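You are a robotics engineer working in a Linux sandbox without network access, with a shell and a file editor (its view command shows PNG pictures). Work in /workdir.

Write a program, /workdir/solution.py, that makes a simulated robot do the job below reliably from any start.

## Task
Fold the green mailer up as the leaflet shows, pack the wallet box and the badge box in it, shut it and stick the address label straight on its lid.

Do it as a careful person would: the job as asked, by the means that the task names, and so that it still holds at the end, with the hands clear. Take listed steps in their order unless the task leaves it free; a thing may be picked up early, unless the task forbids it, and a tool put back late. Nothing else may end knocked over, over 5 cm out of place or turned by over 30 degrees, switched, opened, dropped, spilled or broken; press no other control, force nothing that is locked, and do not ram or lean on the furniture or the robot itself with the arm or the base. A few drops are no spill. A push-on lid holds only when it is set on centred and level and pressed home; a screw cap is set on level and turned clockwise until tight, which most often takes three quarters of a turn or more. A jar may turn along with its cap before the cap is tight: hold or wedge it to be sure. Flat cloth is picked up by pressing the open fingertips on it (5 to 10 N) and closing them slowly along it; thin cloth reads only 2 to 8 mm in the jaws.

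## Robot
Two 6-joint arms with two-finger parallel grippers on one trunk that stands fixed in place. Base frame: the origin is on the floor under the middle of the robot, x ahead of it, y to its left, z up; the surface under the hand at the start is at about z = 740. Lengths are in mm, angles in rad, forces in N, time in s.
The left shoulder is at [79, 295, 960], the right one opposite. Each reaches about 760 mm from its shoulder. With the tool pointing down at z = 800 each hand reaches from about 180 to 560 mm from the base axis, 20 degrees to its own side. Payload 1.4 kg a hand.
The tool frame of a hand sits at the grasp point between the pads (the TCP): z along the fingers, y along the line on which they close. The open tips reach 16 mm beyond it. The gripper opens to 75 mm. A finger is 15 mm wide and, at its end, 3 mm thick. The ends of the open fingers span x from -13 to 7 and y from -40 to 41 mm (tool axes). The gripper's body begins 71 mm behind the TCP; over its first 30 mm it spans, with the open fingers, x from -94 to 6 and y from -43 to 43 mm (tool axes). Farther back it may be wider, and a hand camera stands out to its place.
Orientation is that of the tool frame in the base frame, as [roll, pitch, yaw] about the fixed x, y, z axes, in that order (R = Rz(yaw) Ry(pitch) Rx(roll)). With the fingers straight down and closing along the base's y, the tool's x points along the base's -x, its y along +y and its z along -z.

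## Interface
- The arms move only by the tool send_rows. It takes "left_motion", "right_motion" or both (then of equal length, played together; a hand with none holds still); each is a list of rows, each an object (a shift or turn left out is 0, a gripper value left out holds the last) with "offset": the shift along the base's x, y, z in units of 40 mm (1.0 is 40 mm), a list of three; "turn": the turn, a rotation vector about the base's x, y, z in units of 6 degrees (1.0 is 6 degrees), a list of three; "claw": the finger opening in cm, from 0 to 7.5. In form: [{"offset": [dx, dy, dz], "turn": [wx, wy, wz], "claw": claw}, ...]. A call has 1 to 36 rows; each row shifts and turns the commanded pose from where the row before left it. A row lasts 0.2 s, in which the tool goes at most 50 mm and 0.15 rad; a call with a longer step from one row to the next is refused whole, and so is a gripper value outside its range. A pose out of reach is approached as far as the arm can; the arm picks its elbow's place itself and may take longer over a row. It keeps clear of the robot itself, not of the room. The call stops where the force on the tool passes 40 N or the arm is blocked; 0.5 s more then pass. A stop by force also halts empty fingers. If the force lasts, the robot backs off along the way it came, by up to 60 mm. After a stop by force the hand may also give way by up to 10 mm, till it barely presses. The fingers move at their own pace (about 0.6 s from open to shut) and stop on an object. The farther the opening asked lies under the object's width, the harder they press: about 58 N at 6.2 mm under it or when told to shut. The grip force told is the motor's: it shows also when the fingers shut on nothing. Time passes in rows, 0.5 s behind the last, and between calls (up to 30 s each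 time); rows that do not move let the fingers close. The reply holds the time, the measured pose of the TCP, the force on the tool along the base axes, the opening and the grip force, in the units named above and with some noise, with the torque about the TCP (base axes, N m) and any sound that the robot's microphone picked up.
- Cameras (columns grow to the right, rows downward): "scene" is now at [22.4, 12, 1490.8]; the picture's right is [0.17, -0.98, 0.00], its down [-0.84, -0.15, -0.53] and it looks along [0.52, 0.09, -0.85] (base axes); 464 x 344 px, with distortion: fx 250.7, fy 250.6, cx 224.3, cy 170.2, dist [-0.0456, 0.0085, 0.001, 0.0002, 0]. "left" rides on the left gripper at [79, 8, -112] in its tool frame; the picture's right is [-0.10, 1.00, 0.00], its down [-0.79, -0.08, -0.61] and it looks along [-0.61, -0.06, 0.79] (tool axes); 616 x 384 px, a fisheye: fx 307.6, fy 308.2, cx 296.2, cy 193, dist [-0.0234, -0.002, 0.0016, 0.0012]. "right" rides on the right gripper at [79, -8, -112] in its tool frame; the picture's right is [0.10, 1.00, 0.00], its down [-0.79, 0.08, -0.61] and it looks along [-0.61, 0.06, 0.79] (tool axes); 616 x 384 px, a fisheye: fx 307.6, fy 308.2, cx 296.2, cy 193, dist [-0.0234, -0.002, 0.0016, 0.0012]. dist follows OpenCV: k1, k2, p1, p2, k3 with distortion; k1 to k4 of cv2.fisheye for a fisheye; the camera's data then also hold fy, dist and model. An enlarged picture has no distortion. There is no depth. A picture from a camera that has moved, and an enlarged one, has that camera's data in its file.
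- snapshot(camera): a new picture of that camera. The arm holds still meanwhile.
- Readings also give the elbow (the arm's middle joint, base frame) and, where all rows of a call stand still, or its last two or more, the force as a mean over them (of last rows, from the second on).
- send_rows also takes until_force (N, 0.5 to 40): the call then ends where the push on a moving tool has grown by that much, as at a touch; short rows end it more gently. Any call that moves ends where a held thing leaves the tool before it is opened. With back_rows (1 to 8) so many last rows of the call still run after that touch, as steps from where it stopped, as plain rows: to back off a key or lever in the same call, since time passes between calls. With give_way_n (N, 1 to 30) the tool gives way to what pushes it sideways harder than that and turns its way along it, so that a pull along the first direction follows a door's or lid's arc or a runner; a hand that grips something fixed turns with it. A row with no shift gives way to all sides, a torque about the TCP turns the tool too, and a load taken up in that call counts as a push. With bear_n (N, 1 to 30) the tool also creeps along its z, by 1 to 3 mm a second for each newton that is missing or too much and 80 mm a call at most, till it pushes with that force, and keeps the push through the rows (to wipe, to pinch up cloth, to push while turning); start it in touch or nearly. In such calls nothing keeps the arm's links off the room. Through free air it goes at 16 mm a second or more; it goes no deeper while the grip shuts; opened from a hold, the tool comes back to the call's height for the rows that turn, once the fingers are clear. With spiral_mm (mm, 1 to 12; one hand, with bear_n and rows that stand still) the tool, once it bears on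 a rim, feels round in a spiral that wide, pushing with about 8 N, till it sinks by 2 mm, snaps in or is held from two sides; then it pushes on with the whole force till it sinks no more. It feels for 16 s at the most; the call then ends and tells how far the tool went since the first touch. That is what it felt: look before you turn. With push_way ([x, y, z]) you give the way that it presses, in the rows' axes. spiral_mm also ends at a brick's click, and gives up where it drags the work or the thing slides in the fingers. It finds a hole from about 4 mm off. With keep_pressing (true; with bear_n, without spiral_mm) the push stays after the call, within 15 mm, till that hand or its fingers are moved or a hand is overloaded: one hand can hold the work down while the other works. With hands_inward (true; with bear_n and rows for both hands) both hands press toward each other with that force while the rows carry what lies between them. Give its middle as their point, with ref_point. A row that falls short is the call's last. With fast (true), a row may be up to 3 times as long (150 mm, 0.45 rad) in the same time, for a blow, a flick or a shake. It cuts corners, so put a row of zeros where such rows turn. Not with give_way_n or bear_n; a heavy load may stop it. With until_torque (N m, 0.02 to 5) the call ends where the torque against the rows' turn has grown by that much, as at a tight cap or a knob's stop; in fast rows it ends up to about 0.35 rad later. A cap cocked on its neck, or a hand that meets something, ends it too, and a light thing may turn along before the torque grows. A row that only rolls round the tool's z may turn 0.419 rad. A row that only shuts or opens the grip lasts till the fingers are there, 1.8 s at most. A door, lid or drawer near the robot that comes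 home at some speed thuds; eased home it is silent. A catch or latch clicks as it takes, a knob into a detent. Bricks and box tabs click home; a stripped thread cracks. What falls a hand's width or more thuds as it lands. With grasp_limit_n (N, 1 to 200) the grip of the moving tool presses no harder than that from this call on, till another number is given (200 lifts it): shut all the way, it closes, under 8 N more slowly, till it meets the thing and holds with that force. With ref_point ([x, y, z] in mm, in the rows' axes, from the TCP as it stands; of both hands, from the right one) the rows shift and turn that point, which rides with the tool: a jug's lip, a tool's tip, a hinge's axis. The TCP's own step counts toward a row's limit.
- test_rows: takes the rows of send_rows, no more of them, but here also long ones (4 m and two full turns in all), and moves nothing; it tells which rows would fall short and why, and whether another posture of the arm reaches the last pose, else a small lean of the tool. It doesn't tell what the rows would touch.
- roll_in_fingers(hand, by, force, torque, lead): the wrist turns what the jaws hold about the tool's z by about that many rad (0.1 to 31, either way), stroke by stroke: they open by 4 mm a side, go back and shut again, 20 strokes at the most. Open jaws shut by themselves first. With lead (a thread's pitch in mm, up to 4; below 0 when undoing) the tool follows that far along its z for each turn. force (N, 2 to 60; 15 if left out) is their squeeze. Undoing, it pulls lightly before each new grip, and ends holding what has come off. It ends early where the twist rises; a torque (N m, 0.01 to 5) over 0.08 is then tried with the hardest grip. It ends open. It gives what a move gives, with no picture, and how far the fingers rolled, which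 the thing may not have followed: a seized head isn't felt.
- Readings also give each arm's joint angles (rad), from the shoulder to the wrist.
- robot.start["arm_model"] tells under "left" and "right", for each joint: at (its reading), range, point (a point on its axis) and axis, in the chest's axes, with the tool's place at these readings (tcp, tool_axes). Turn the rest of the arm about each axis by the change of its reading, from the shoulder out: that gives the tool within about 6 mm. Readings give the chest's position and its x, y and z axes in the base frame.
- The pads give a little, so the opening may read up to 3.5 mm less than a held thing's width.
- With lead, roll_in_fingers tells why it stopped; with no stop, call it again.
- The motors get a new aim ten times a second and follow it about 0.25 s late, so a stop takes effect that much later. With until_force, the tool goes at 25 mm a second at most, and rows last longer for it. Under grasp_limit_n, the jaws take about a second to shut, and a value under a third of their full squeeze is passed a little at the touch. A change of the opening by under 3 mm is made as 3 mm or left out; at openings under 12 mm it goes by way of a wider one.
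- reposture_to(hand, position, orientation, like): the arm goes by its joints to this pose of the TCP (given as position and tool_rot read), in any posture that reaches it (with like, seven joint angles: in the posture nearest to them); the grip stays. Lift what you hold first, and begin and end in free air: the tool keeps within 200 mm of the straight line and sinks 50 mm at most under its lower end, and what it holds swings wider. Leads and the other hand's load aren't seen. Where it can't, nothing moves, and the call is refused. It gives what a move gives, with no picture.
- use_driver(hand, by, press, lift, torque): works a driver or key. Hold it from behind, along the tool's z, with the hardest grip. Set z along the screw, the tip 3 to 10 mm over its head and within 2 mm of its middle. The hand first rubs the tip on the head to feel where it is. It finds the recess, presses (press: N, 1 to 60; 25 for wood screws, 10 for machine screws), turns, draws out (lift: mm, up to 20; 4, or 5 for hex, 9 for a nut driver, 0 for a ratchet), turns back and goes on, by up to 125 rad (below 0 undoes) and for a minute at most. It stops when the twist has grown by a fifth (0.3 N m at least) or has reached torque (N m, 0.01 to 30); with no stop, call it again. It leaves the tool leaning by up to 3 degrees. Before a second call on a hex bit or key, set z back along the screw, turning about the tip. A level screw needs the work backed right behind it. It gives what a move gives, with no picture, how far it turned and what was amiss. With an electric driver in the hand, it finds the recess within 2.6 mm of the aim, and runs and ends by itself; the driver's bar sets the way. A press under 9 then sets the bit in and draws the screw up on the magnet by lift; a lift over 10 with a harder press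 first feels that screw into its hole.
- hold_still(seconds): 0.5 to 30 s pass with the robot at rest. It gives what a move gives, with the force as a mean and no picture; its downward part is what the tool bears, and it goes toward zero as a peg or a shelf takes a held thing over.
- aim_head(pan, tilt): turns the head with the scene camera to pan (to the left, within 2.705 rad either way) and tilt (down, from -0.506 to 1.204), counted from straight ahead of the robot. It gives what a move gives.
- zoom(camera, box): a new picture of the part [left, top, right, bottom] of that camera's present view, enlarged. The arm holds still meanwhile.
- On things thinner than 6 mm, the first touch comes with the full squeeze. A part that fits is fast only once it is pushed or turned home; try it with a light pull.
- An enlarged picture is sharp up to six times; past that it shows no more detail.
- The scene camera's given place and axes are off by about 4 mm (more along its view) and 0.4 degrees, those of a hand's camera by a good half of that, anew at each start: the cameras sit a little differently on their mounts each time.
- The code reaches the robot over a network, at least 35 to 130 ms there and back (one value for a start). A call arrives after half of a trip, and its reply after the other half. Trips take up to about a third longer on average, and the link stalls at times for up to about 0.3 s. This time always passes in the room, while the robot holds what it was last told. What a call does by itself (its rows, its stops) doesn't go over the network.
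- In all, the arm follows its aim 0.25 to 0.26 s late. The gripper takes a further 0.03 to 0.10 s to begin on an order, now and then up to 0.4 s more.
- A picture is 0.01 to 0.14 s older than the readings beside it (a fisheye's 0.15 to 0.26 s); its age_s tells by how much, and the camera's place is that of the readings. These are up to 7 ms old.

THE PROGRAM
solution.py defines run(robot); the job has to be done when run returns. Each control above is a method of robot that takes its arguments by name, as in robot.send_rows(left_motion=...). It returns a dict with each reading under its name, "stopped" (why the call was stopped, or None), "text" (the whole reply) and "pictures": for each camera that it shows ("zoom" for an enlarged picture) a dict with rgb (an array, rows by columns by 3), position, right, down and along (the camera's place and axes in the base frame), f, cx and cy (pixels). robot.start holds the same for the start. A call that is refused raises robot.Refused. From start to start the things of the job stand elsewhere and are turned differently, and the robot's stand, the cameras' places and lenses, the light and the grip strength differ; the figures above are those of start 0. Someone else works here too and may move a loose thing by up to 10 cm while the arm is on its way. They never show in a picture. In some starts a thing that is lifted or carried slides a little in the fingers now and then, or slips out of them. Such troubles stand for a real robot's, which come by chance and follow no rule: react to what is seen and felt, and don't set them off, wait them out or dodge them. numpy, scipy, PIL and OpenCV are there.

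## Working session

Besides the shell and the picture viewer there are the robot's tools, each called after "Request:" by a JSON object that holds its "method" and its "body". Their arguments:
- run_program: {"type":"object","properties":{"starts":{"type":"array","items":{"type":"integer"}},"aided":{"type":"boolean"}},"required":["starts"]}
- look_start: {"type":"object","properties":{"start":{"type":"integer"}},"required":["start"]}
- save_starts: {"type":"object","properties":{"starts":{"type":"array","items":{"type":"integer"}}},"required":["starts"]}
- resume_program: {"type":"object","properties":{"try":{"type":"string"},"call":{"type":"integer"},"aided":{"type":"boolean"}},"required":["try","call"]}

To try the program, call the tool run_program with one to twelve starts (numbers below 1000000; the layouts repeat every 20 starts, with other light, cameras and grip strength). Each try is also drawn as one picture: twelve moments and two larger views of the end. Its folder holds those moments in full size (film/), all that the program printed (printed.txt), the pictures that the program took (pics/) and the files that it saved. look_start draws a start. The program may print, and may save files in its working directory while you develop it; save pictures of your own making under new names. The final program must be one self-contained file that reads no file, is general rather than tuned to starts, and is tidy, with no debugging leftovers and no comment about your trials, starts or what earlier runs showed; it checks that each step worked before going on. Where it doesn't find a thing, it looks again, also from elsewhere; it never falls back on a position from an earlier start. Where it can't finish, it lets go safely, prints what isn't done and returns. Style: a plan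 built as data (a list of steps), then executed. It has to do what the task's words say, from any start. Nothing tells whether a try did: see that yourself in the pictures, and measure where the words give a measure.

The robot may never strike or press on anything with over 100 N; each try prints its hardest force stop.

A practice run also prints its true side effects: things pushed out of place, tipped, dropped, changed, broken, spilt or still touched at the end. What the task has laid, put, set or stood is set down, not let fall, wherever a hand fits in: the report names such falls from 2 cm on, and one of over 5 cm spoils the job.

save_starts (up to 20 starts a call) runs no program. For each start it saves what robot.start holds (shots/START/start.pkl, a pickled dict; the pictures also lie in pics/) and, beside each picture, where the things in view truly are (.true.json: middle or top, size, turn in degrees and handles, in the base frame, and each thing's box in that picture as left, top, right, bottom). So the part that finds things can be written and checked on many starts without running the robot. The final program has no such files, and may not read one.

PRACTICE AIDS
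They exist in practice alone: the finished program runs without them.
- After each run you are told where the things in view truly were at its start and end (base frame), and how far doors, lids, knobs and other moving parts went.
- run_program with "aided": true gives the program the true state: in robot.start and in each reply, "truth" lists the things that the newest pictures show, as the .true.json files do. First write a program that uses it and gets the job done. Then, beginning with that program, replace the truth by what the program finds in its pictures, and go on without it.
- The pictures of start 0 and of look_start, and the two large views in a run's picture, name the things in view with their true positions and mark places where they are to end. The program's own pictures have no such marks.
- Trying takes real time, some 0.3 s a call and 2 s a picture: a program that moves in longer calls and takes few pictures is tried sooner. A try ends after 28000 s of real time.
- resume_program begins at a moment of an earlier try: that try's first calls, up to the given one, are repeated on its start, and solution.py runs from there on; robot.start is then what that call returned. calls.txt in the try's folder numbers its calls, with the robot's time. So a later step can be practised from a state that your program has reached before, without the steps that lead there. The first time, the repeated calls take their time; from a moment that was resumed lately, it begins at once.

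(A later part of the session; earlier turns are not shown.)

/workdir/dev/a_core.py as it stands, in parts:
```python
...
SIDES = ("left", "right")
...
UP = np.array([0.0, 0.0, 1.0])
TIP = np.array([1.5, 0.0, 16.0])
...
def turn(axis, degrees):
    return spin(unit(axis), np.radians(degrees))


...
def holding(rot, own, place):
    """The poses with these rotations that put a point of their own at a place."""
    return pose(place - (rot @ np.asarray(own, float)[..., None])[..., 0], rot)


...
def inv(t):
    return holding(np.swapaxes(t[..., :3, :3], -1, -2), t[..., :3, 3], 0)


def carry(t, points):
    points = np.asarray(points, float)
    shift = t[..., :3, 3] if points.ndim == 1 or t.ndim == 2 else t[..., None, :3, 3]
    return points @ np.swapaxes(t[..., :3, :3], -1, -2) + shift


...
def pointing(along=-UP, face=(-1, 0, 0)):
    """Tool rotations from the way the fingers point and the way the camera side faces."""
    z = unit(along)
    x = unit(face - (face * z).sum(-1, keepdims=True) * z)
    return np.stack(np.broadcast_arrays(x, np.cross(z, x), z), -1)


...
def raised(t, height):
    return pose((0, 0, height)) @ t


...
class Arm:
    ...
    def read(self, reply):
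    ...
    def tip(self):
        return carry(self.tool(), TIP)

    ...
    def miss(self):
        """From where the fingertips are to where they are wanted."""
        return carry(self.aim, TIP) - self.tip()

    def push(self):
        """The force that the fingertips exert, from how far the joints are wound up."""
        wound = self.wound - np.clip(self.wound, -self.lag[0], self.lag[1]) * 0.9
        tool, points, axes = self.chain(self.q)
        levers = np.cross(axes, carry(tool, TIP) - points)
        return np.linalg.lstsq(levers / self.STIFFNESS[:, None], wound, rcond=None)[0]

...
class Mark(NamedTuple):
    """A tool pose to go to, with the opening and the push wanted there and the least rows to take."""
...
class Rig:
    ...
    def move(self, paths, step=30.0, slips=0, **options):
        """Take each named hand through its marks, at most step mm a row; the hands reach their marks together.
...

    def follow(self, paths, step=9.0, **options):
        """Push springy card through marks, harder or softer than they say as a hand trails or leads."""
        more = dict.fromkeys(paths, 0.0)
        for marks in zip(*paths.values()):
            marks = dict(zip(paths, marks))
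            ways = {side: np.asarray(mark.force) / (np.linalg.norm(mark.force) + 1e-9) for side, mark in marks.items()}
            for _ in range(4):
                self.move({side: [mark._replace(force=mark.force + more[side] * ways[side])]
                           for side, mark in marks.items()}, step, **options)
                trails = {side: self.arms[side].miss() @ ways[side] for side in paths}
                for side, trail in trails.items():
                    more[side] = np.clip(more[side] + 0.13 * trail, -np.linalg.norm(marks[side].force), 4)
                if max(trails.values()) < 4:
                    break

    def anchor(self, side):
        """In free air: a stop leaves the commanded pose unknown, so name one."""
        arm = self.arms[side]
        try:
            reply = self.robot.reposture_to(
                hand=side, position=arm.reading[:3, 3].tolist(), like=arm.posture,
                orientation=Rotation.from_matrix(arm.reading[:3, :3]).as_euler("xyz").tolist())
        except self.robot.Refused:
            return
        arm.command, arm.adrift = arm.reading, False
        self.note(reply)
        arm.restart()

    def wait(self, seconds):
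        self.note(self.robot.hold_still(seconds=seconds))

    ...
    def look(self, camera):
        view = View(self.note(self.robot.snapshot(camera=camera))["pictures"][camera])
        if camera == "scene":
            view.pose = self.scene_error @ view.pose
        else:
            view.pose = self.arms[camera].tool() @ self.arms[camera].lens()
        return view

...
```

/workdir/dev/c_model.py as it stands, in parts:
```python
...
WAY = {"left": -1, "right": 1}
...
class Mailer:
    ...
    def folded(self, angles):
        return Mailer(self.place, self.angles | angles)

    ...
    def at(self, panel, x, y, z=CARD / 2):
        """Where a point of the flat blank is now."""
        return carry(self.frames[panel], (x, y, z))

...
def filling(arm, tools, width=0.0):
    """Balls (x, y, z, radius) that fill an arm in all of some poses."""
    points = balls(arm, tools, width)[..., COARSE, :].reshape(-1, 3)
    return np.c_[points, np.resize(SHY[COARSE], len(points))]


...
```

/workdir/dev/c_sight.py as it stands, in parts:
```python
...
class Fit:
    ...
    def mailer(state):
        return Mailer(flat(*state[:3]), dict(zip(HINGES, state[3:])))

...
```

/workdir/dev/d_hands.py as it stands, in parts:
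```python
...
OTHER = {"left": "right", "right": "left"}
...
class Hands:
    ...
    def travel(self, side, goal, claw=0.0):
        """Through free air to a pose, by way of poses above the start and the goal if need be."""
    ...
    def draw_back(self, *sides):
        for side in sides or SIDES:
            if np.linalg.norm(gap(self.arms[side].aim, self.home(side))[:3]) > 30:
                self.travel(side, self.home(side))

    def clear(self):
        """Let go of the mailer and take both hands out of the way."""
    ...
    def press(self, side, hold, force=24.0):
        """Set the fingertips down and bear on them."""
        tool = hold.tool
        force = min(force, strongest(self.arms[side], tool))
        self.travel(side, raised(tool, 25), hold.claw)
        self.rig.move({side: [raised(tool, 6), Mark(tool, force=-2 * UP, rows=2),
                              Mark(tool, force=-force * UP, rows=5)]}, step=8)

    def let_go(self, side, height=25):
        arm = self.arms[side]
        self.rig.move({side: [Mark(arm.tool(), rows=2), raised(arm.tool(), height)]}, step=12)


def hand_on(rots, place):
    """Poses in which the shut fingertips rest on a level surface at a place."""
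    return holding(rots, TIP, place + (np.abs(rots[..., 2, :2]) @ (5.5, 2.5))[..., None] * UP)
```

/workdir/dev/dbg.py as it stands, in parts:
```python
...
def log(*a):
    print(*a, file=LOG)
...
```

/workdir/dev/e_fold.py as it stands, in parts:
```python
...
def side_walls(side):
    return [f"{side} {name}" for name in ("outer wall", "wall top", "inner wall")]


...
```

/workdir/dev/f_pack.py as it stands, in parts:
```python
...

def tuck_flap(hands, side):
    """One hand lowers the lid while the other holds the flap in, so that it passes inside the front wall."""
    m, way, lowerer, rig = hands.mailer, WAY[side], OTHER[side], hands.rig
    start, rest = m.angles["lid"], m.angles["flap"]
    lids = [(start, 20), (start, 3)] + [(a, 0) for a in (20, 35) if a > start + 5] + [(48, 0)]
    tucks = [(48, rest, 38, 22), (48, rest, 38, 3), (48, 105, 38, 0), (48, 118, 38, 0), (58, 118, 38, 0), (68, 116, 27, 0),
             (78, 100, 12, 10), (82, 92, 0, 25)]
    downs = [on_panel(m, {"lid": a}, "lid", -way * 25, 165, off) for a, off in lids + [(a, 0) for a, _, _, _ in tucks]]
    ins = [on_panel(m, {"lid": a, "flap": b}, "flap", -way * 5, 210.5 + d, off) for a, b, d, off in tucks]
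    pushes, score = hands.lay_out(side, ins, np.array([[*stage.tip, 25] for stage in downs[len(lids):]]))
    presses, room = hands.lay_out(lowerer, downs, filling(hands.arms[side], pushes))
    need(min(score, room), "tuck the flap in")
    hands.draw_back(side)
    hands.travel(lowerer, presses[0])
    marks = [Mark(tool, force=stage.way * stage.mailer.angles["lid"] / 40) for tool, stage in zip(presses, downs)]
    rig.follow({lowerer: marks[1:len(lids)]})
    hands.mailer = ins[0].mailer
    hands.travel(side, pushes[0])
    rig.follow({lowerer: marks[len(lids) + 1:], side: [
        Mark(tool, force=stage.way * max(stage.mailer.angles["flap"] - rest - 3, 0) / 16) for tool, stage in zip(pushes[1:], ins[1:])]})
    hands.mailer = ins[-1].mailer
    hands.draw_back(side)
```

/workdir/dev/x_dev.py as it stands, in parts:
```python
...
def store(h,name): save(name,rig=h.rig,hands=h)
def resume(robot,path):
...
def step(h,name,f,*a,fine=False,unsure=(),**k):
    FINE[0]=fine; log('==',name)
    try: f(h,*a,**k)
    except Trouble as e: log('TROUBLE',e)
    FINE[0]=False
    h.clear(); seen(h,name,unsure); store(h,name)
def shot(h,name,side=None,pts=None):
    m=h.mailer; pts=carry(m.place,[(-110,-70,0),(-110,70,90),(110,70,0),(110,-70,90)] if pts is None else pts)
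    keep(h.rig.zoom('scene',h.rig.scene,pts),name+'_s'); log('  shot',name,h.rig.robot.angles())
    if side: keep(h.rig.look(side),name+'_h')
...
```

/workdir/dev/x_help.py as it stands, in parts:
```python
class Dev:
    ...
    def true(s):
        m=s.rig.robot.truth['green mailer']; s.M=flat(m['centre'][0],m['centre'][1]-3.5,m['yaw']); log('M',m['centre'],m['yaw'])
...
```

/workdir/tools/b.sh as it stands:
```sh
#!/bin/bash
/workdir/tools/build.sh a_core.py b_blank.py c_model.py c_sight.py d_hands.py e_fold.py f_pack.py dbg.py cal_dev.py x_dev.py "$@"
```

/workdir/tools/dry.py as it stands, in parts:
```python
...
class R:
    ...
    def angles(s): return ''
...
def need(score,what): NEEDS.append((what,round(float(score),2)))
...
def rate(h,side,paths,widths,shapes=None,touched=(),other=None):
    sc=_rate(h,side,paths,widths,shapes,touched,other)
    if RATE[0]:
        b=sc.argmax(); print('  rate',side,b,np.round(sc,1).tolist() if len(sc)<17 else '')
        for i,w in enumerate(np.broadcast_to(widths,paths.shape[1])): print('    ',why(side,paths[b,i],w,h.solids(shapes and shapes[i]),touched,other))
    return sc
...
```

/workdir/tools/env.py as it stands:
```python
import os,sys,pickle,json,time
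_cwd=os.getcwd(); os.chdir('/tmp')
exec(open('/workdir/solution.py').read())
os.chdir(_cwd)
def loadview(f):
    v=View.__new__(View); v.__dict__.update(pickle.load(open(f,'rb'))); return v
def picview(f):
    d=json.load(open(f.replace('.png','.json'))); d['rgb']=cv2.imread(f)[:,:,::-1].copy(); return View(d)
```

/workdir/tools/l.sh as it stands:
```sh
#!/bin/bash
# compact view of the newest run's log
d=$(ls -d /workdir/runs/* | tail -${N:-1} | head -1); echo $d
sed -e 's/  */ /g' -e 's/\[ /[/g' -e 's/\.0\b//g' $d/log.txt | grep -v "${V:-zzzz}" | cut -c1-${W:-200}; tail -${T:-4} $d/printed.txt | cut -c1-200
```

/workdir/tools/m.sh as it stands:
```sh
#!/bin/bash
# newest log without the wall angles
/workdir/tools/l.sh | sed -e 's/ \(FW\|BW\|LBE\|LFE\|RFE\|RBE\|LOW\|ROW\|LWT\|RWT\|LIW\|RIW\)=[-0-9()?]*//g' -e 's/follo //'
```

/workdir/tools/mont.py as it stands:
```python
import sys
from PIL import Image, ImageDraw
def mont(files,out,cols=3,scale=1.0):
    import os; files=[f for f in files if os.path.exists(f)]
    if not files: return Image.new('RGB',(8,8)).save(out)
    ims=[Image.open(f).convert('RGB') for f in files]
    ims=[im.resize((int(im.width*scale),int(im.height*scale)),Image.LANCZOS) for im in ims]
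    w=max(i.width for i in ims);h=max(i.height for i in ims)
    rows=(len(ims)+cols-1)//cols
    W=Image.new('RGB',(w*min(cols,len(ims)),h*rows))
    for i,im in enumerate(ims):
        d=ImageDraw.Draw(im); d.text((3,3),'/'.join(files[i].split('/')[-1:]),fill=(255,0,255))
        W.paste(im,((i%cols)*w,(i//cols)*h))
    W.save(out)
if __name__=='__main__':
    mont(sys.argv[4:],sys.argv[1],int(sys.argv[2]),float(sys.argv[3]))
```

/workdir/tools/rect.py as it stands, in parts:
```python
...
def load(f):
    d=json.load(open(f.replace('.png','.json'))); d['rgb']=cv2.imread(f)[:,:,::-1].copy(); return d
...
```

```bash
cd /workdir; python3 tools/mont.py /tmp/m.png 2 1.3 runs/077_start14/wr0.png runs/077_start14/film/08_1217s.png
```

```text
(no output)
```

View /tmp/m.png

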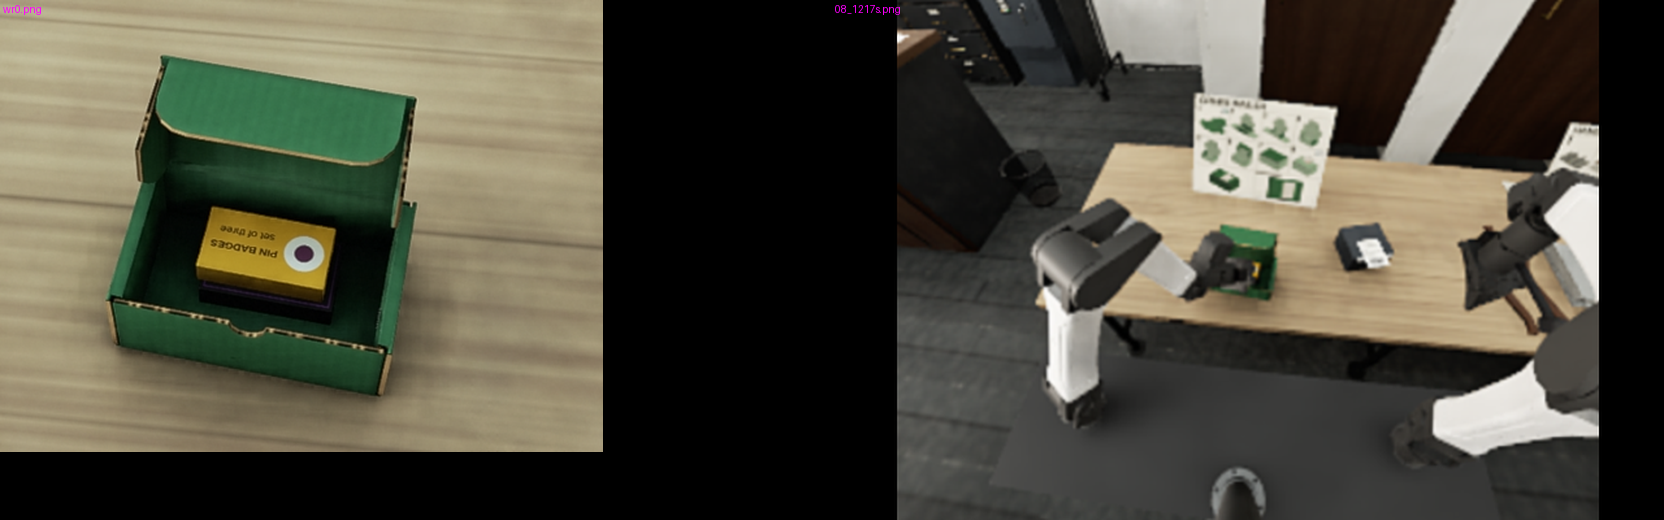

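```bash
cd /workdir
python3 - <<'EOF'
import re
p='/workdir/dev/f_pack.py'; s=open(p).read()
i=s.index('def tuck_flap')
s=s[:i]+'''def side_holds(mailer, side, outward=80):
    """Poses in which the open fingertips stand on the top of a side wall, clear of the lid's way."""
    way = WAY[side]
    return np.array([holding(mailer.place[:3, :3] @ turn((1, 0, 0), 0) @ turn((0, 1, 0), way * lean) @ pointing(face=(-way, 0, 0)),
                             (7, 0, 16), mailer.at("base", way * outward, 0, WALL + 5 * np.tan(np.radians(lean))))
                     for lean in (15, 22, 30)])


WALL = 61
# The jaws astride the lid's front edge: the angles of lid and flap, the hand's tilt, the opening, and the two pushes.
LID_DOWN = [(15, 88, 0, 75, 3, 0), (30, 88, 2, 75, 3.2, 0), (44, 88, 10, 62, 3, 0), (48, 117, 14, 33, 3, 2.6),
            (55, 117, 20, 33, 2.7, 2.6), (62, 117, 27, 33, 2.4, 2.6), (69, 117, 32, 33, 2.2, 2.6),
            (72, 100, 14, 50, 2.4, 0), (78, 92, 5, 75, 2.4, 0), (87, 90, 3, 75, 3, 0)]


def plan_lid(hands, side):
    m, way, holder = hands.mailer, WAY[side], OTHER[side]
    start = m.angles["lid"]
    moments = np.array([(start, 88, start / 5, 75, 0, 0)] * 3 + [moment for moment in LID_DOWN if moment[0] > min(start + 5, 45)])
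    shapes, widths = [m.folded({"lid": lid, "flap": flap}) for lid, flap in moments[:, :2]], moments[:, 3]
    offs, lifts = np.r_[12, 12, 2, np.zeros(len(moments) - 3)], np.r_[50, np.zeros(len(moments) - 1)]
    paths = []
    for x in (0, 20):
        places = np.array([shape.at("lid", way * x, 180, -off) + lift * UP for shape, off, lift in zip(shapes, offs, lifts)])
        for lean in range(0, 51, 10):
            for face in (1, -1):
                rots = m.place[:3, :3] @ turn((1, 0, 0), moments[:, 2]) @ turn((0, 1, 0), way * lean) @ pointing(face=(face, 0, 0))
                back = rots[:, :, 1] * np.sign(rots[:, :, 1] @ m.way((0, 1, 0)))[:, None]
                paths.append(holding(rots, TIP, places - back * widths[:, None] / 2 - 5.5 * np.sin(np.radians(lean)) * rots[:, :, 2]))
    paths, holds, options = np.array(paths), side_holds(m, holder), []
    rooms = hands.rate(holder, np.stack([raised(holds, 25), holds, holds, holds], 1), 50, [m, *shapes[2::len(shapes) // 3][:3]],
                       (*side_walls(holder), f"{holder} front ear", f"{holder} back ear", f"{holder} wing", "lid"))
    for index, (hold, room) in enumerate(zip(holds, rooms)):
        scores = hands.rate(side, paths, widths, shapes, ("lid", "flap"), filling(hands.arms[holder], hold, 50))
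        best = (np.minimum(scores, 1) - np.linspace(0, 0.1, len(scores))).argmax()
        options.append((min(scores[best], room, 0.9), -index, paths[best]))
    score, index, path = max(options, key=lambda option: option[:2])
    marks = [Mark(tool, width, on_lid * shape.way(UP, "lid") + on_flap * shape.way(UP, "flap"), gradual=True)
             for tool, shape, (_, _, _, width, on_lid, on_flap) in zip(path, shapes, moments)]
    return score, side, -index, marks


def shut_lid(hands):
    """Lower the lid with one fingertip while the other holds the flap in, so that it passes inside the front wall."""
    m, rig = hands.mailer, hands.rig
    score, side, index, marks = max((plan_lid(hands, side) for side in SIDES), key=lambda option: option[0])
    need(score, "shut the lid")
    holder = OTHER[side]
    hands.draw_back(side)
    for outward in (81, 77, 73):
        hands.press(holder, Mark(side_holds(m, holder, outward)[index], 50), 15)
        if hands.arms[holder].miss()[2] < 4:
            break
        hands.let_go(holder, 45)
    hands.travel(side, marks[0].tool, 75)
    rig.move({side: marks[1:3]}, step=10)
    rig.follow({side: marks[3:]}, every_way=True, slips=2, grasp_limit_n=12)
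    rig.move({side: [marks[-1]._replace(force=-14 * UP, rows=6)]})
    rig.wait(5)
    hands.mailer = m.folded({"lid": 90, "flap": 90, "left wing": 90, "right wing": 90})
'''
open(p,'w').write(s)
p='/workdir/dev/a_core.py'; s=open(p).read()
i=s.index('    def follow('); j=s.index('    def anchor(')
s=s[:i]+'''    def follow(self, paths, step=9.0, every_way=False, **options):
        """Push springy card through marks, harder or softer than they say as a hand trails or leads."""
        (side, marks), = paths.items()
        more = np.zeros(3)
        for mark in marks:
            way = np.asarray(mark.force) / (np.linalg.norm(mark.force) + 1e-9)
            heeded = np.eye(3) if every_way else np.outer(way, way)
            for _ in range(4):
                self.move({side: [mark._replace(force=mark.force + heeded @ more)]}, step, **options)
                trail = heeded @ self.arms[side].miss()
                more = heeded @ more + 0.13 * trail
                more /= max(1, np.linalg.norm(more) / 4)
                if (np.linalg.norm(trail) if every_way else trail @ way) < 4:
                    break

'''+s[j:]
open(p,'w').write(s)
EOF
cat > dev/e33.py <<'EOF'
def run(robot):
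  try:
    h=resume(robot,'077_start14/wr0')
    step(h,'lid',shut_lid,fine=True,unsure=('flap','lid'))
  except SystemExit: log('gave up')
EOF
tools/b.sh e33.py; python3 tools/dry.py '
A=dict(flap=87,left_wing=87,right_wing=87)
for p in ((436,29,-96),(400,0,-90),(370,0,-90),(340,0,-90),(400,60,-90),(400,-60,-90)):
  h=G(p,**A); print(p,[ (round(o[0],2),o[1],o[2]) for o in (plan_lid(h,s) for s in SIDES)])
RATE[0]=True
plan_lid(G((436,29,-96),**A),"left")
' 2>&1 | head -60
```

```text
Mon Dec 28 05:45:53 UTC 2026
(436, 29, -96) [(np.float64(0.07), 'left', 2), (0.9, 'right', 0)]
(400, 0, -90) [(0.9, 'left', 2), (0.9, 'right', 2)]
(370, 0, -90) [(0.9, 'left', 2), (0.9, 'right', 2)]
(340, 0, -90) [(np.float64(0.76), 'left', 2), (np.float64(0.76), 'right', 2)]
(400, 60, -90) [(np.float64(0.16), 'left', 2), (0.9, 'right', 0)]
(400, -60, -90) [(0.9, 'left', 0), (np.float64(0.16), 'right', 2)]
  rate right 2 [-0.2, -0.0, 0.1]
     lean30 az-6 J6:0.07 right wing#2:3.98
     lean30 az-6 J6:0.07 flap#15:3.22
     lean30 az-6 J6:0.07 flap#-6:3.64
     lean30 az-6 J6:0.07 back wall#-29:3.64
  rate left 21 
     lean40 az174 other:1.78 J4:2.29
     lean40 az174 other:1.40 left wing#-24:1.59
     lean40 az174 other:1.43 left wing#-29:1.48
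     lean40 az174 other:1.35 left wing#-24:1.71
     lean40 az176 other:1.17 left wing#2:1.72
     lean41 az-174 other:1.05 left wing#2:1.99
     lean42 az-170 other:0.98 left wing#1:1.73
     lean44 az-164 other:1.31 left wing#1:1.66
     lean47 az-158 left wing#1:1.66 other:1.99
     lean49 az-154 left wing#1:1.50 other:2.67
     lean42 az-170 other:1.53 left wing#0:2.53
     lean40 az180 other:1.46 left wing#0:3.11
     lean40 az178 other:1.58 left wing#-29:4.02
  rate left 21 
     lean40 az174 J4:2.29 other:2.94
     lean40 az174 left wing#-24:1.59 flap#1:2.20
     lean40 az174 left wing#-29:1.48 flap#1:2.17
     lean40 az174 left wing#-24:1.71 other:2.29
     lean40 az176 left wing#2:1.72 other:2.17
     lean41 az-174 left wing#2:1.99 other:2.11
     lean42 az-170 left wing#1:1.73 other:2.06
     lean44 az-164 left wing#1:1.66 other:2.35
     lean47 az-158 left wing#1:1.66 lid#1:2.88
     lean49 az-154 left wing#1:1.50 lid#1:2.93
     lean42 az-170 left wing#0:2.53 other:2.58
     lean40 az180 other:2.54 left wing#0:3.11
     lean40 az178 other:2.67 left wing#-29:4.02
  rate left 9 
     lean40 az174 J4:2.40 other:3.06
     lean40 az174 flap#0:2.08 other:2.39
     lean40 az174 flap#1:2.16 other:2.42
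     lean40 az174 other:2.36 flap#2:2.43
     lean40 az176 left wing#2:2.03 other:2.25
     lean41 az-174 other:2.21 left wing#2:2.35
     lean42 az-170 left wing#1:2.03 other:2.16
     lean44 az-164 left wing#1:1.96 other:2.46
     lean47 az-158 left wing#1:1.96 lid#1:2.88
     lean49 az-154 left wing#1:1.82 lid#1:2.93
     lean42 az-170 other:2.71 left wing#0:2.76
     lean40 az180 other:2.68 left wing#0:3.39
     lean40 az178 other:2.82 front wall#15:4.30
```

Request:
{"method": "resume_program", "body": {"try": "077_start14", "call": 421, "aided": true}}

```text
start 14: the program ran to its end; ended at 1287 s after 37 calls; force stops 0; side effects: none; picture: runs/078_start14/film.png
truly, at the start (base frame, mm): green mailer middle [406.0, 57.0, 741.0], turned -88.0 degrees; wallet box middle [450.0, 349.0, 749.0], turned -94.0 degrees; green mailer inside top [410.0, 58.0, 743.0], turned -88.0 degrees; badge box middle [563.0, 351.0, 748.0], turned -160.0 degrees; address label middle [511.0, -311.0, 815.0], turned -75.0 degrees; green mailer right front ear middle [331.0, -48.0, 741.0], turned to -0.0 degrees (shut 90.0, open 0.0); green mailer front wall middle [326.0, 54.0, 741.0], turned to 0.0 degrees (shut 90.0, open 0.0); green mailer right outer wall middle [410.0, -56.0, 741.0], turned to -0.0 degrees (shut 90.0, open 0.0); green mailer right wall top middle [412.0, -88.0, 741.0], turned to -0.0 degrees (shut 90.0, open 0.0); green mailer right inner wall middle [413.0, -120.0, 741.0], turned to -0.0 degrees (shut 90.0, open 0.0); green mailer right back ear middle [490.0, -42.0, 741.0], turned to 0.0 degrees (shut 90.0, open 0.0); green mailer left front ear middle [323.0, 157.0, 741.0], turned to -0.0 degrees (shut 90.0, open 0.0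); green mailer back wall middle [487.0, 60.0, 741.0], turned to -0.0 degrees (shut 90.0, open 0.0); green mailer left outer wall middle [402.0, 170.0, 741.0], turned to -0.0 degrees (shut 90.0, open 0.0); green mailer left wall top middle [401.0, 203.0, 741.0], turned to -0.0 degrees (shut 90.0, open 0.0); green mailer right lid wing middle [570.0, -30.0, 741.0], turned to 0.0 degrees (shut 90.0, open 0.0)
truly, at the end (base frame, mm): green mailer middle [435.0, 33.0, 741.0], turned -96.0 degrees; wallet box middle [449.0, 29.0, 752.0], turned -96.0 degrees; green mailer inside top [439.0, 33.0, 743.0], turned -96.0 degrees; badge box middle [452.0, 33.0, 769.0], turned 83.0 degrees; address label middle [511.0, -311.0, 815.0], turned -75.0 degrees; label feeder middle [550.0, -301.0, 777.0], turned -75.0 degrees; green mailer left wall top middle [444.0, 113.0, 800.0], turned to 94.3 degrees (shut 90.0, open 0.0); green mailer left lid wing middle [440.0, 106.0, 793.0], turned to 88.6 degrees (shut 90.0, open 0.0); green mailer left outer wall middle [444.0, 116.0, 771.0], turned to 89.6 degrees (shut 90.0, open 0.0); green mailer left inner wall middle [444.0, 109.0, 771.0], turned to 85.0 degrees (shut 90.0, open 0.0); green mailer right wall top middle [426.0, -46.0, 801.0], turned to 80.5 degrees (shut 90.0, open 0.0); green mailer tuck flap middle [388.0, 38.0, 801.0], turned to 101.7 degrees (shut 90.0, open 0.0); green mailer right front ear middle [397.0, -43.0, 770.0], turned to 89.4 degrees (shut 90.0, open 0.0); green mailer right lid wing middle [424.0, -38.0, 793.0], turned to 88.6 degrees (shut 90.0, open 0.0); green mailer right outer wall middle [426.0, -50.0, 771.0], turned to 89.6 degrees (shut 90.0, open 0.0); green mailer right inner wall middle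 [427.0, -43.0, 773.0], turned to 98.7 degrees (shut 90.0, open 0.0)
truly, parts that move: green mailer right front ear turns from 90 (shut) to 0 (open) degrees: -0 at the start, -0 to 89.5 on the way, 89.4 at the end; green mailer front wall turns from 90 (shut) to 0 (open) degrees: 0 at the start, 0 to 89.5 on the way, 89.2 at the end; green mailer right outer wall turns from 90 (shut) to 0 (open) degrees: -0 at the start, -0 to 89.6 on the way, 89.6 at the end; green mailer right wall top turns from 90 (shut) to 0 (open) degrees: -0 at the start, -0 to 80.5 on the way, 80.5 at the end; green mailer right inner wall turns from 90 (shut) to 0 (open) degrees: -0 at the start, -0 to 98.8 on the way, 98.7 at the end; green mailer right back ear turns from 90 (shut) to 0 (open) degrees: 0 at the start, 0 to 0 on the way, 0 at the end; green mailer left front ear turns from 90 (shut) to 0 (open) degrees: -0 at the start, -0 to -0 on the way, -0 at the end; green mailer back wall turns from 90 (shut) to 0 (open) degrees: -0 at the start, -0 to 91.3 on the way, 91 at the end
```

```bash
cd /workdir; tools/m.sh; python3 tools/mont.py /tmp/m.png 2 1.0 runs/078_start14/lid.png runs/078_start14/film/0[579]*.png
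```

```text
/workdir/runs/078_start14
== lid
 need shut the lid 0.9 cpu 0.8
425 shut_ r 3,33,135 m1,-4,-3 f-1,0,-1 w75 L=-1 LLW=86 M=[435,34,741]-96 RLW=87 TF=87 t0
426 shut_ r 4,20,128 m-1,-2,5 f1,0,1 w75 
427 r 4,-2,127 m-1,0,4 f-1,-1,-1 w75 L=14
428 r 4,-2,127 m-1,0,4 f0,-2,0 w75 
429 r 3,-14,121 m0,-6,2 f0,-2,0 w75 L=25
430 r 4,-17,121 m-1,-2,2 f0,-3,0 w75 L=28
431 r 4,-24,110 m-1,-2,-1 f-1,-2,-1 w63 L=40 LLW=88 TF=90
432 r 3,-16,109 m1,1,-2 f-3,1,-4 w52 TF=106
433 r 2,-13,104 m1,-7,-6 f0,0,-1 w38 L=45 TF=123
434 r 2,-12,104 m1,-9,-6 f2,-2,0 w33 L=46 TF=129
435 r 2,-16,102 m1,-5,-4 f3,-3,0 w33 L=49 RLW=88 TF=126
436 r 3,-19,100 m0,-1,-1 f3,-4,0 w33 L=53 TF=123
437 r 4,-29,85 m-1,4,5 f0,0,-3 w33 L=67 TF=115
438 r 4,-29,85 m-1,4,4 f-1,0,-3 w33 
439 r 5,-29,85 m-1,4,4 f-1,0,-2 w33 
440 r 4,-29,86 m-1,4,4 f-1,1,-2 w32 
441 r 4,-31,82 m-1,3,-1 f-4,3,-4 w32 L=69 TF=116
442 r -3,-38,87 m6,-1,-7 f-1,-1,-2 w50 L=66 TF=104
443 r -1,-41,82 m4,3,-2 f0,-1,-2 w50 L=72 TF=102
444 r 2,-41,80 m1,3,0 f0,-1,-2 w50 L=74 TF=101
445 r 7,-61,71 m-3,8,5 f0,0,-2 w75 L=84 TF=95
446 r 7,-56,72 m-4,3,5 f0,0,0 w75 L=83
447 r 9,-53,72 m-5,0,4 f0,0,0 w75 L=82 TF=96
448 r 4,-49,76 m-1,-5,0 f0,0,0 w75 L=77 TF=99
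449 r -4,-47,77 m7,-8,-10 f-2,0,-2 w75 
450 r -2,-52,72 m5,-3,-6 f-1,0,-2 w75 L=83 TF=95
451 r 2,-55,69 m1,0,-2 f-1,-1,-3 w75 L=86 LLW=89 TF=93
452 shut_ r 8,-57,59 m-4,2,8 f-1,0,-11 w75 L=91 M=[435,33,741]-96 RLW=89 TF=89
454 clear r 41,-57,87 m0,0,2 f1,0,1 w75 L=73 LLW=88 RLW=88 TF=101
456 clear l -97,0,98 m-1,0,4 f-1,0,2 w50
SEEN L=105? F=90(102) LW=90 RW=90 [436. 30.] -97 [435, 33, 741] -96 4s
saved lid at call 458
```

View /tmp/m.png

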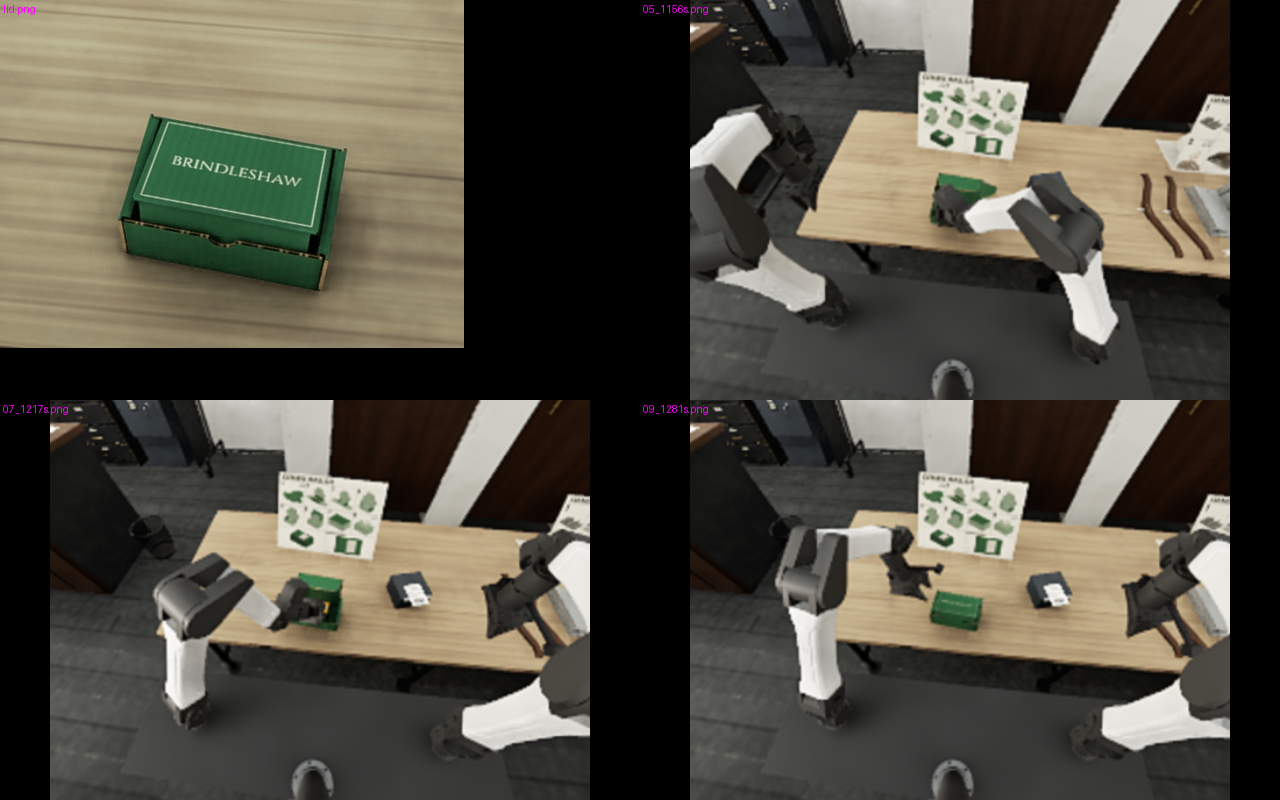

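```bash
cd /workdir; tail -8 runs/078_start14/calls.txt | cut -c1-400; cat runs/078_start14/printed.txt | cut -c1-600 | tail; ls pics; ls runs/*/pics/*zoom.png | head -20; python3 - <<'EOF'
import json,glob
d=json.load(open(glob.glob('/workdir/shots/14/pics/*scene.true.json')[0]))
for t in (d if isinstance(d,list) else d.get('things',d)):
    if any(w in t['name'] for w in ('lid','flap','label','inside','feeder')) or t['name']=='green mailer': print(t)
EOF
```

```text
451 1265.6 s send_rows
452 1267.3 s send_rows
453 1272.9 s hold_still
454 1274.9 s send_rows
455 1279.2 s send_rows
456 1281.2 s send_rows
457 1287.0 s send_rows
458 1287.1 s zoom
runs/003_start14/pics/004_zoom.png
runs/003_start14/pics/005_zoom.png
runs/003_start14/pics/006_zoom.png
runs/003_start14/pics/007_zoom.png
runs/003_start14/pics/008_zoom.png
runs/003_start14/pics/009_zoom.png
runs/003_start14/pics/010_zoom.png
runs/004_start14/pics/004_zoom.png
runs/004_start14/pics/005_zoom.png
runs/004_start14/pics/006_zoom.png
runs/004_start14/pics/007_zoom.png
runs/004_start14/pics/008_zoom.png
runs/004_start14/pics/009_zoom.png
runs/004_start14/pics/010_zoom.png
runs/004_start14/pics/011_zoom.png
runs/004_start14/pics/012_zoom.png
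runs/004_start14/pics/025_zoom.png
runs/004_start14/pics/029_zoom.png
runs/004_start14/pics/034_zoom.png
runs/004_start14/pics/039_zoom.png
{'name': 'green mailer', 'centre': [406.0, 57.0, 741.0], 'size': [166.0, 103.0, 3.0], 'yaw': -88.0, 'tilt': 0, 'foot_top_z': [740.0, 743.0], 'box': [193, 136, 234, 158]}
{'name': 'green mailer inside', 'top': [410.0, 58.0, 743.0], 'size': [122.0, 76.0], 'yaw': -88.0}
{'name': 'address label', 'centre': [511.0, -311.0, 815.0], 'size': [60.0, 85.0, 0.0], 'yaw': -75.0, 'tilt': 0, 'foot_top_z': [814.0, 816.0], 'box': [294, 109, 316, 126]}
{'name': 'green mailer right lid wing', 'centre': [570.0, -30.0, 741.0], 'handles': [[581.0, -50.0, 741.0]], 'moves': 'turns', 'axis': [-1.0, -0.04, 0.0], 'pivot': [568.0, -9.0, 741.0], 'now': 0.0, 'shut_open': [90.0, 0.0], 'box': [229, 106, 240, 112]}
```

```bash
cd /workdir; python3 tools/mont.py /tmp/m.png 3 1.3 runs/003_start14/pics/00[4-9]_zoom.png; python3 - <<'EOF'
import json,glob
seen={}
for f in glob.glob('/workdir/shots/*/pics/*.true.json'):
    d=json.load(open(f))
    for t in (d if isinstance(d,list) else d.get('things',d)):
        seen.setdefault(t['name'],t)
for n,t in seen.items():
    if 'mailer' in n and 'left' in n: continue
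    print({k:v for k,v in t.items() if k not in('box','axis','pivot','moves','centre')})
EOF
```

```text
{'name': 'green mailer', 'size': [166.0, 103.0, 3.0], 'yaw': -114.0, 'tilt': 0, 'foot_top_z': [740.0, 743.0]}
{'name': 'wallet box', 'size': [85.0, 52.0, 18.0], 'yaw': -107.0, 'tilt': 0, 'foot_top_z': [743.0, 761.0]}
{'name': 'green mailer inside', 'top': [294.0, 156.0, 743.0], 'size': [122.0, 76.0], 'yaw': -114.0}
{'name': 'badge box', 'size': [80.0, 45.0, 17.0], 'yaw': -122.0, 'tilt': 0, 'foot_top_z': [740.0, 757.0]}
{'name': 'address label', 'size': [60.0, 85.0, 0.0], 'yaw': -122.0, 'tilt': 0, 'foot_top_z': [814.0, 816.0]}
{'name': 'green mailer right wall top', 'now': 0.0, 'shut_open': [90.0, 0.0]}
{'name': 'green mailer right inner wall', 'handles': [[210.0, -25.0, 741.0]], 'now': 0.0, 'shut_open': [90.0, 0.0]}
{'name': 'green mailer right back ear', 'handles': [[311.0, 17.0, 741.0]], 'now': 0.0, 'shut_open': [90.0, 0.0]}
{'name': 'green mailer right outer wall', 'now': 0.0, 'shut_open': [90.0, 0.0]}
{'name': 'green mailer right lid wing', 'handles': [[401.0, -16.0, 741.0]], 'now': 0.0, 'shut_open': [90.0, 0.0]}
{'name': 'green mailer right front ear', 'handles': [[173.0, 78.0, 741.0]], 'now': -0.0, 'shut_open': [90.0, 0.0]}
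{'name': 'green mailer front wall', 'now': -0.0, 'shut_open': [90.0, 0.0]}
{'name': 'green mailer back wall', 'now': -0.0, 'shut_open': [90.0, 0.0]}
{'name': 'green mailer lid', 'now': -0.0, 'shut_open': [90.0, 0.0]}
{'name': 'label feeder', 'size': [120.0, 118.0, 75.0], 'yaw': -111.0, 'tilt': 0, 'foot_top_z': [740.0, 815.0]}
```

View /tmp/m.png

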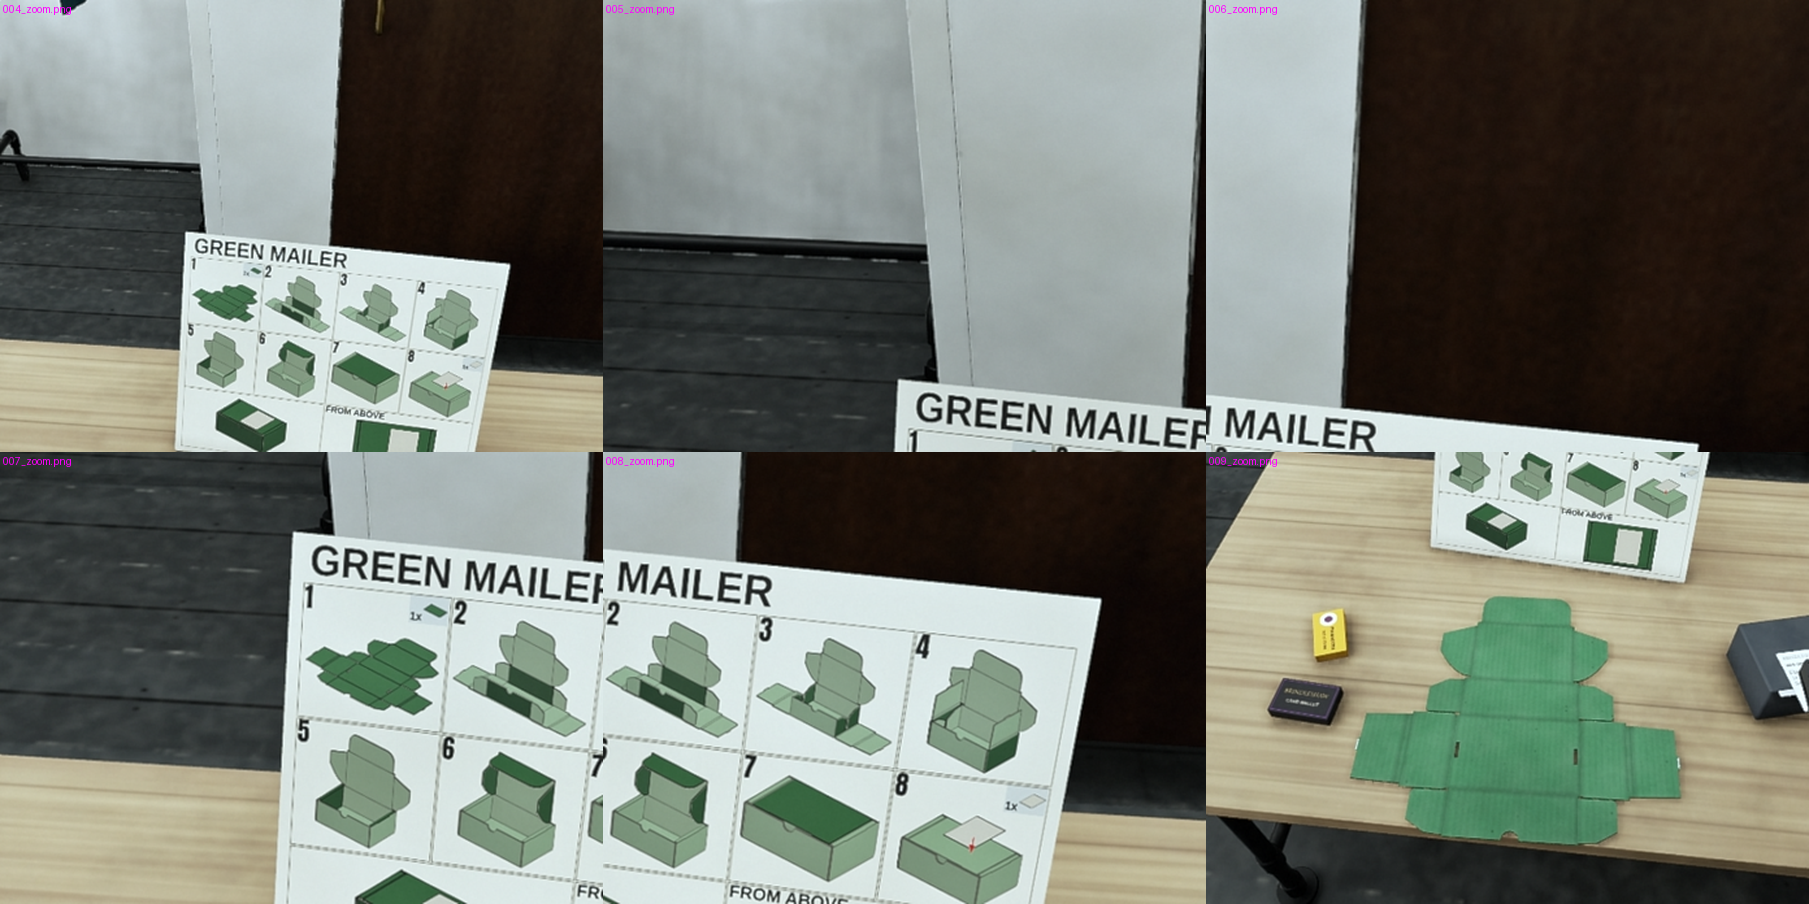

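```bash
cd /workdir; cat > dev/e34.py <<'EOF'
def run(robot):
    h=resume(robot,'078_start14/lid'); rig=h.rig
    h.mailer=h.mailer.folded({'lid':73,'flap':101}); m=h.mailer
    def tell(tag):
        rig.look('scene'); log(tag,rig.arms['right'].push(),carry(inv(m.place),rig.arms['right'].tip()),' '.join(w for w in rig.robot.angles().split() if w.split('=')[0] in('L','TF','BW','FW','LLW','RLW','RWT','LWT')))
    rot=m.place[:3,:3]@turn((1,0,0),20)@turn((0,1,0),30)@pointing(face=(-1,0,0))
    up=hand_on(rot,m.at('lid',0,200,0)); down=hand_on(rot,m.at('base',0,-38,62))
    h.travel('right',raised(up,20),0)
    rig.move({'right':[up,Mark(down,force=-2*UP,rows=4)]},step=6); tell('2')
    for f in (5,10,20,30):
        rig.move({'right':[Mark(down,force=-f*UP,rows=5)]},step=6); rig.wait(2); tell(f)
    rig.wait(25); log(rig.robot.last['text']); tell('held')
    rig.move({'right':[Mark(down,rows=6)]},step=6); tell('0')
    rig.move({'right':[raised(down,8)]},step=3); tell('up8')
    rig.move({'right':[raised(down,50)]},step=3); tell('up')
    rig.wait(10); tell('later')
    h.clear(); shot(h,'end'); store(h,'end')
EOF
tools/b.sh e34.py
```

```text
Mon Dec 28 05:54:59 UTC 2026
```

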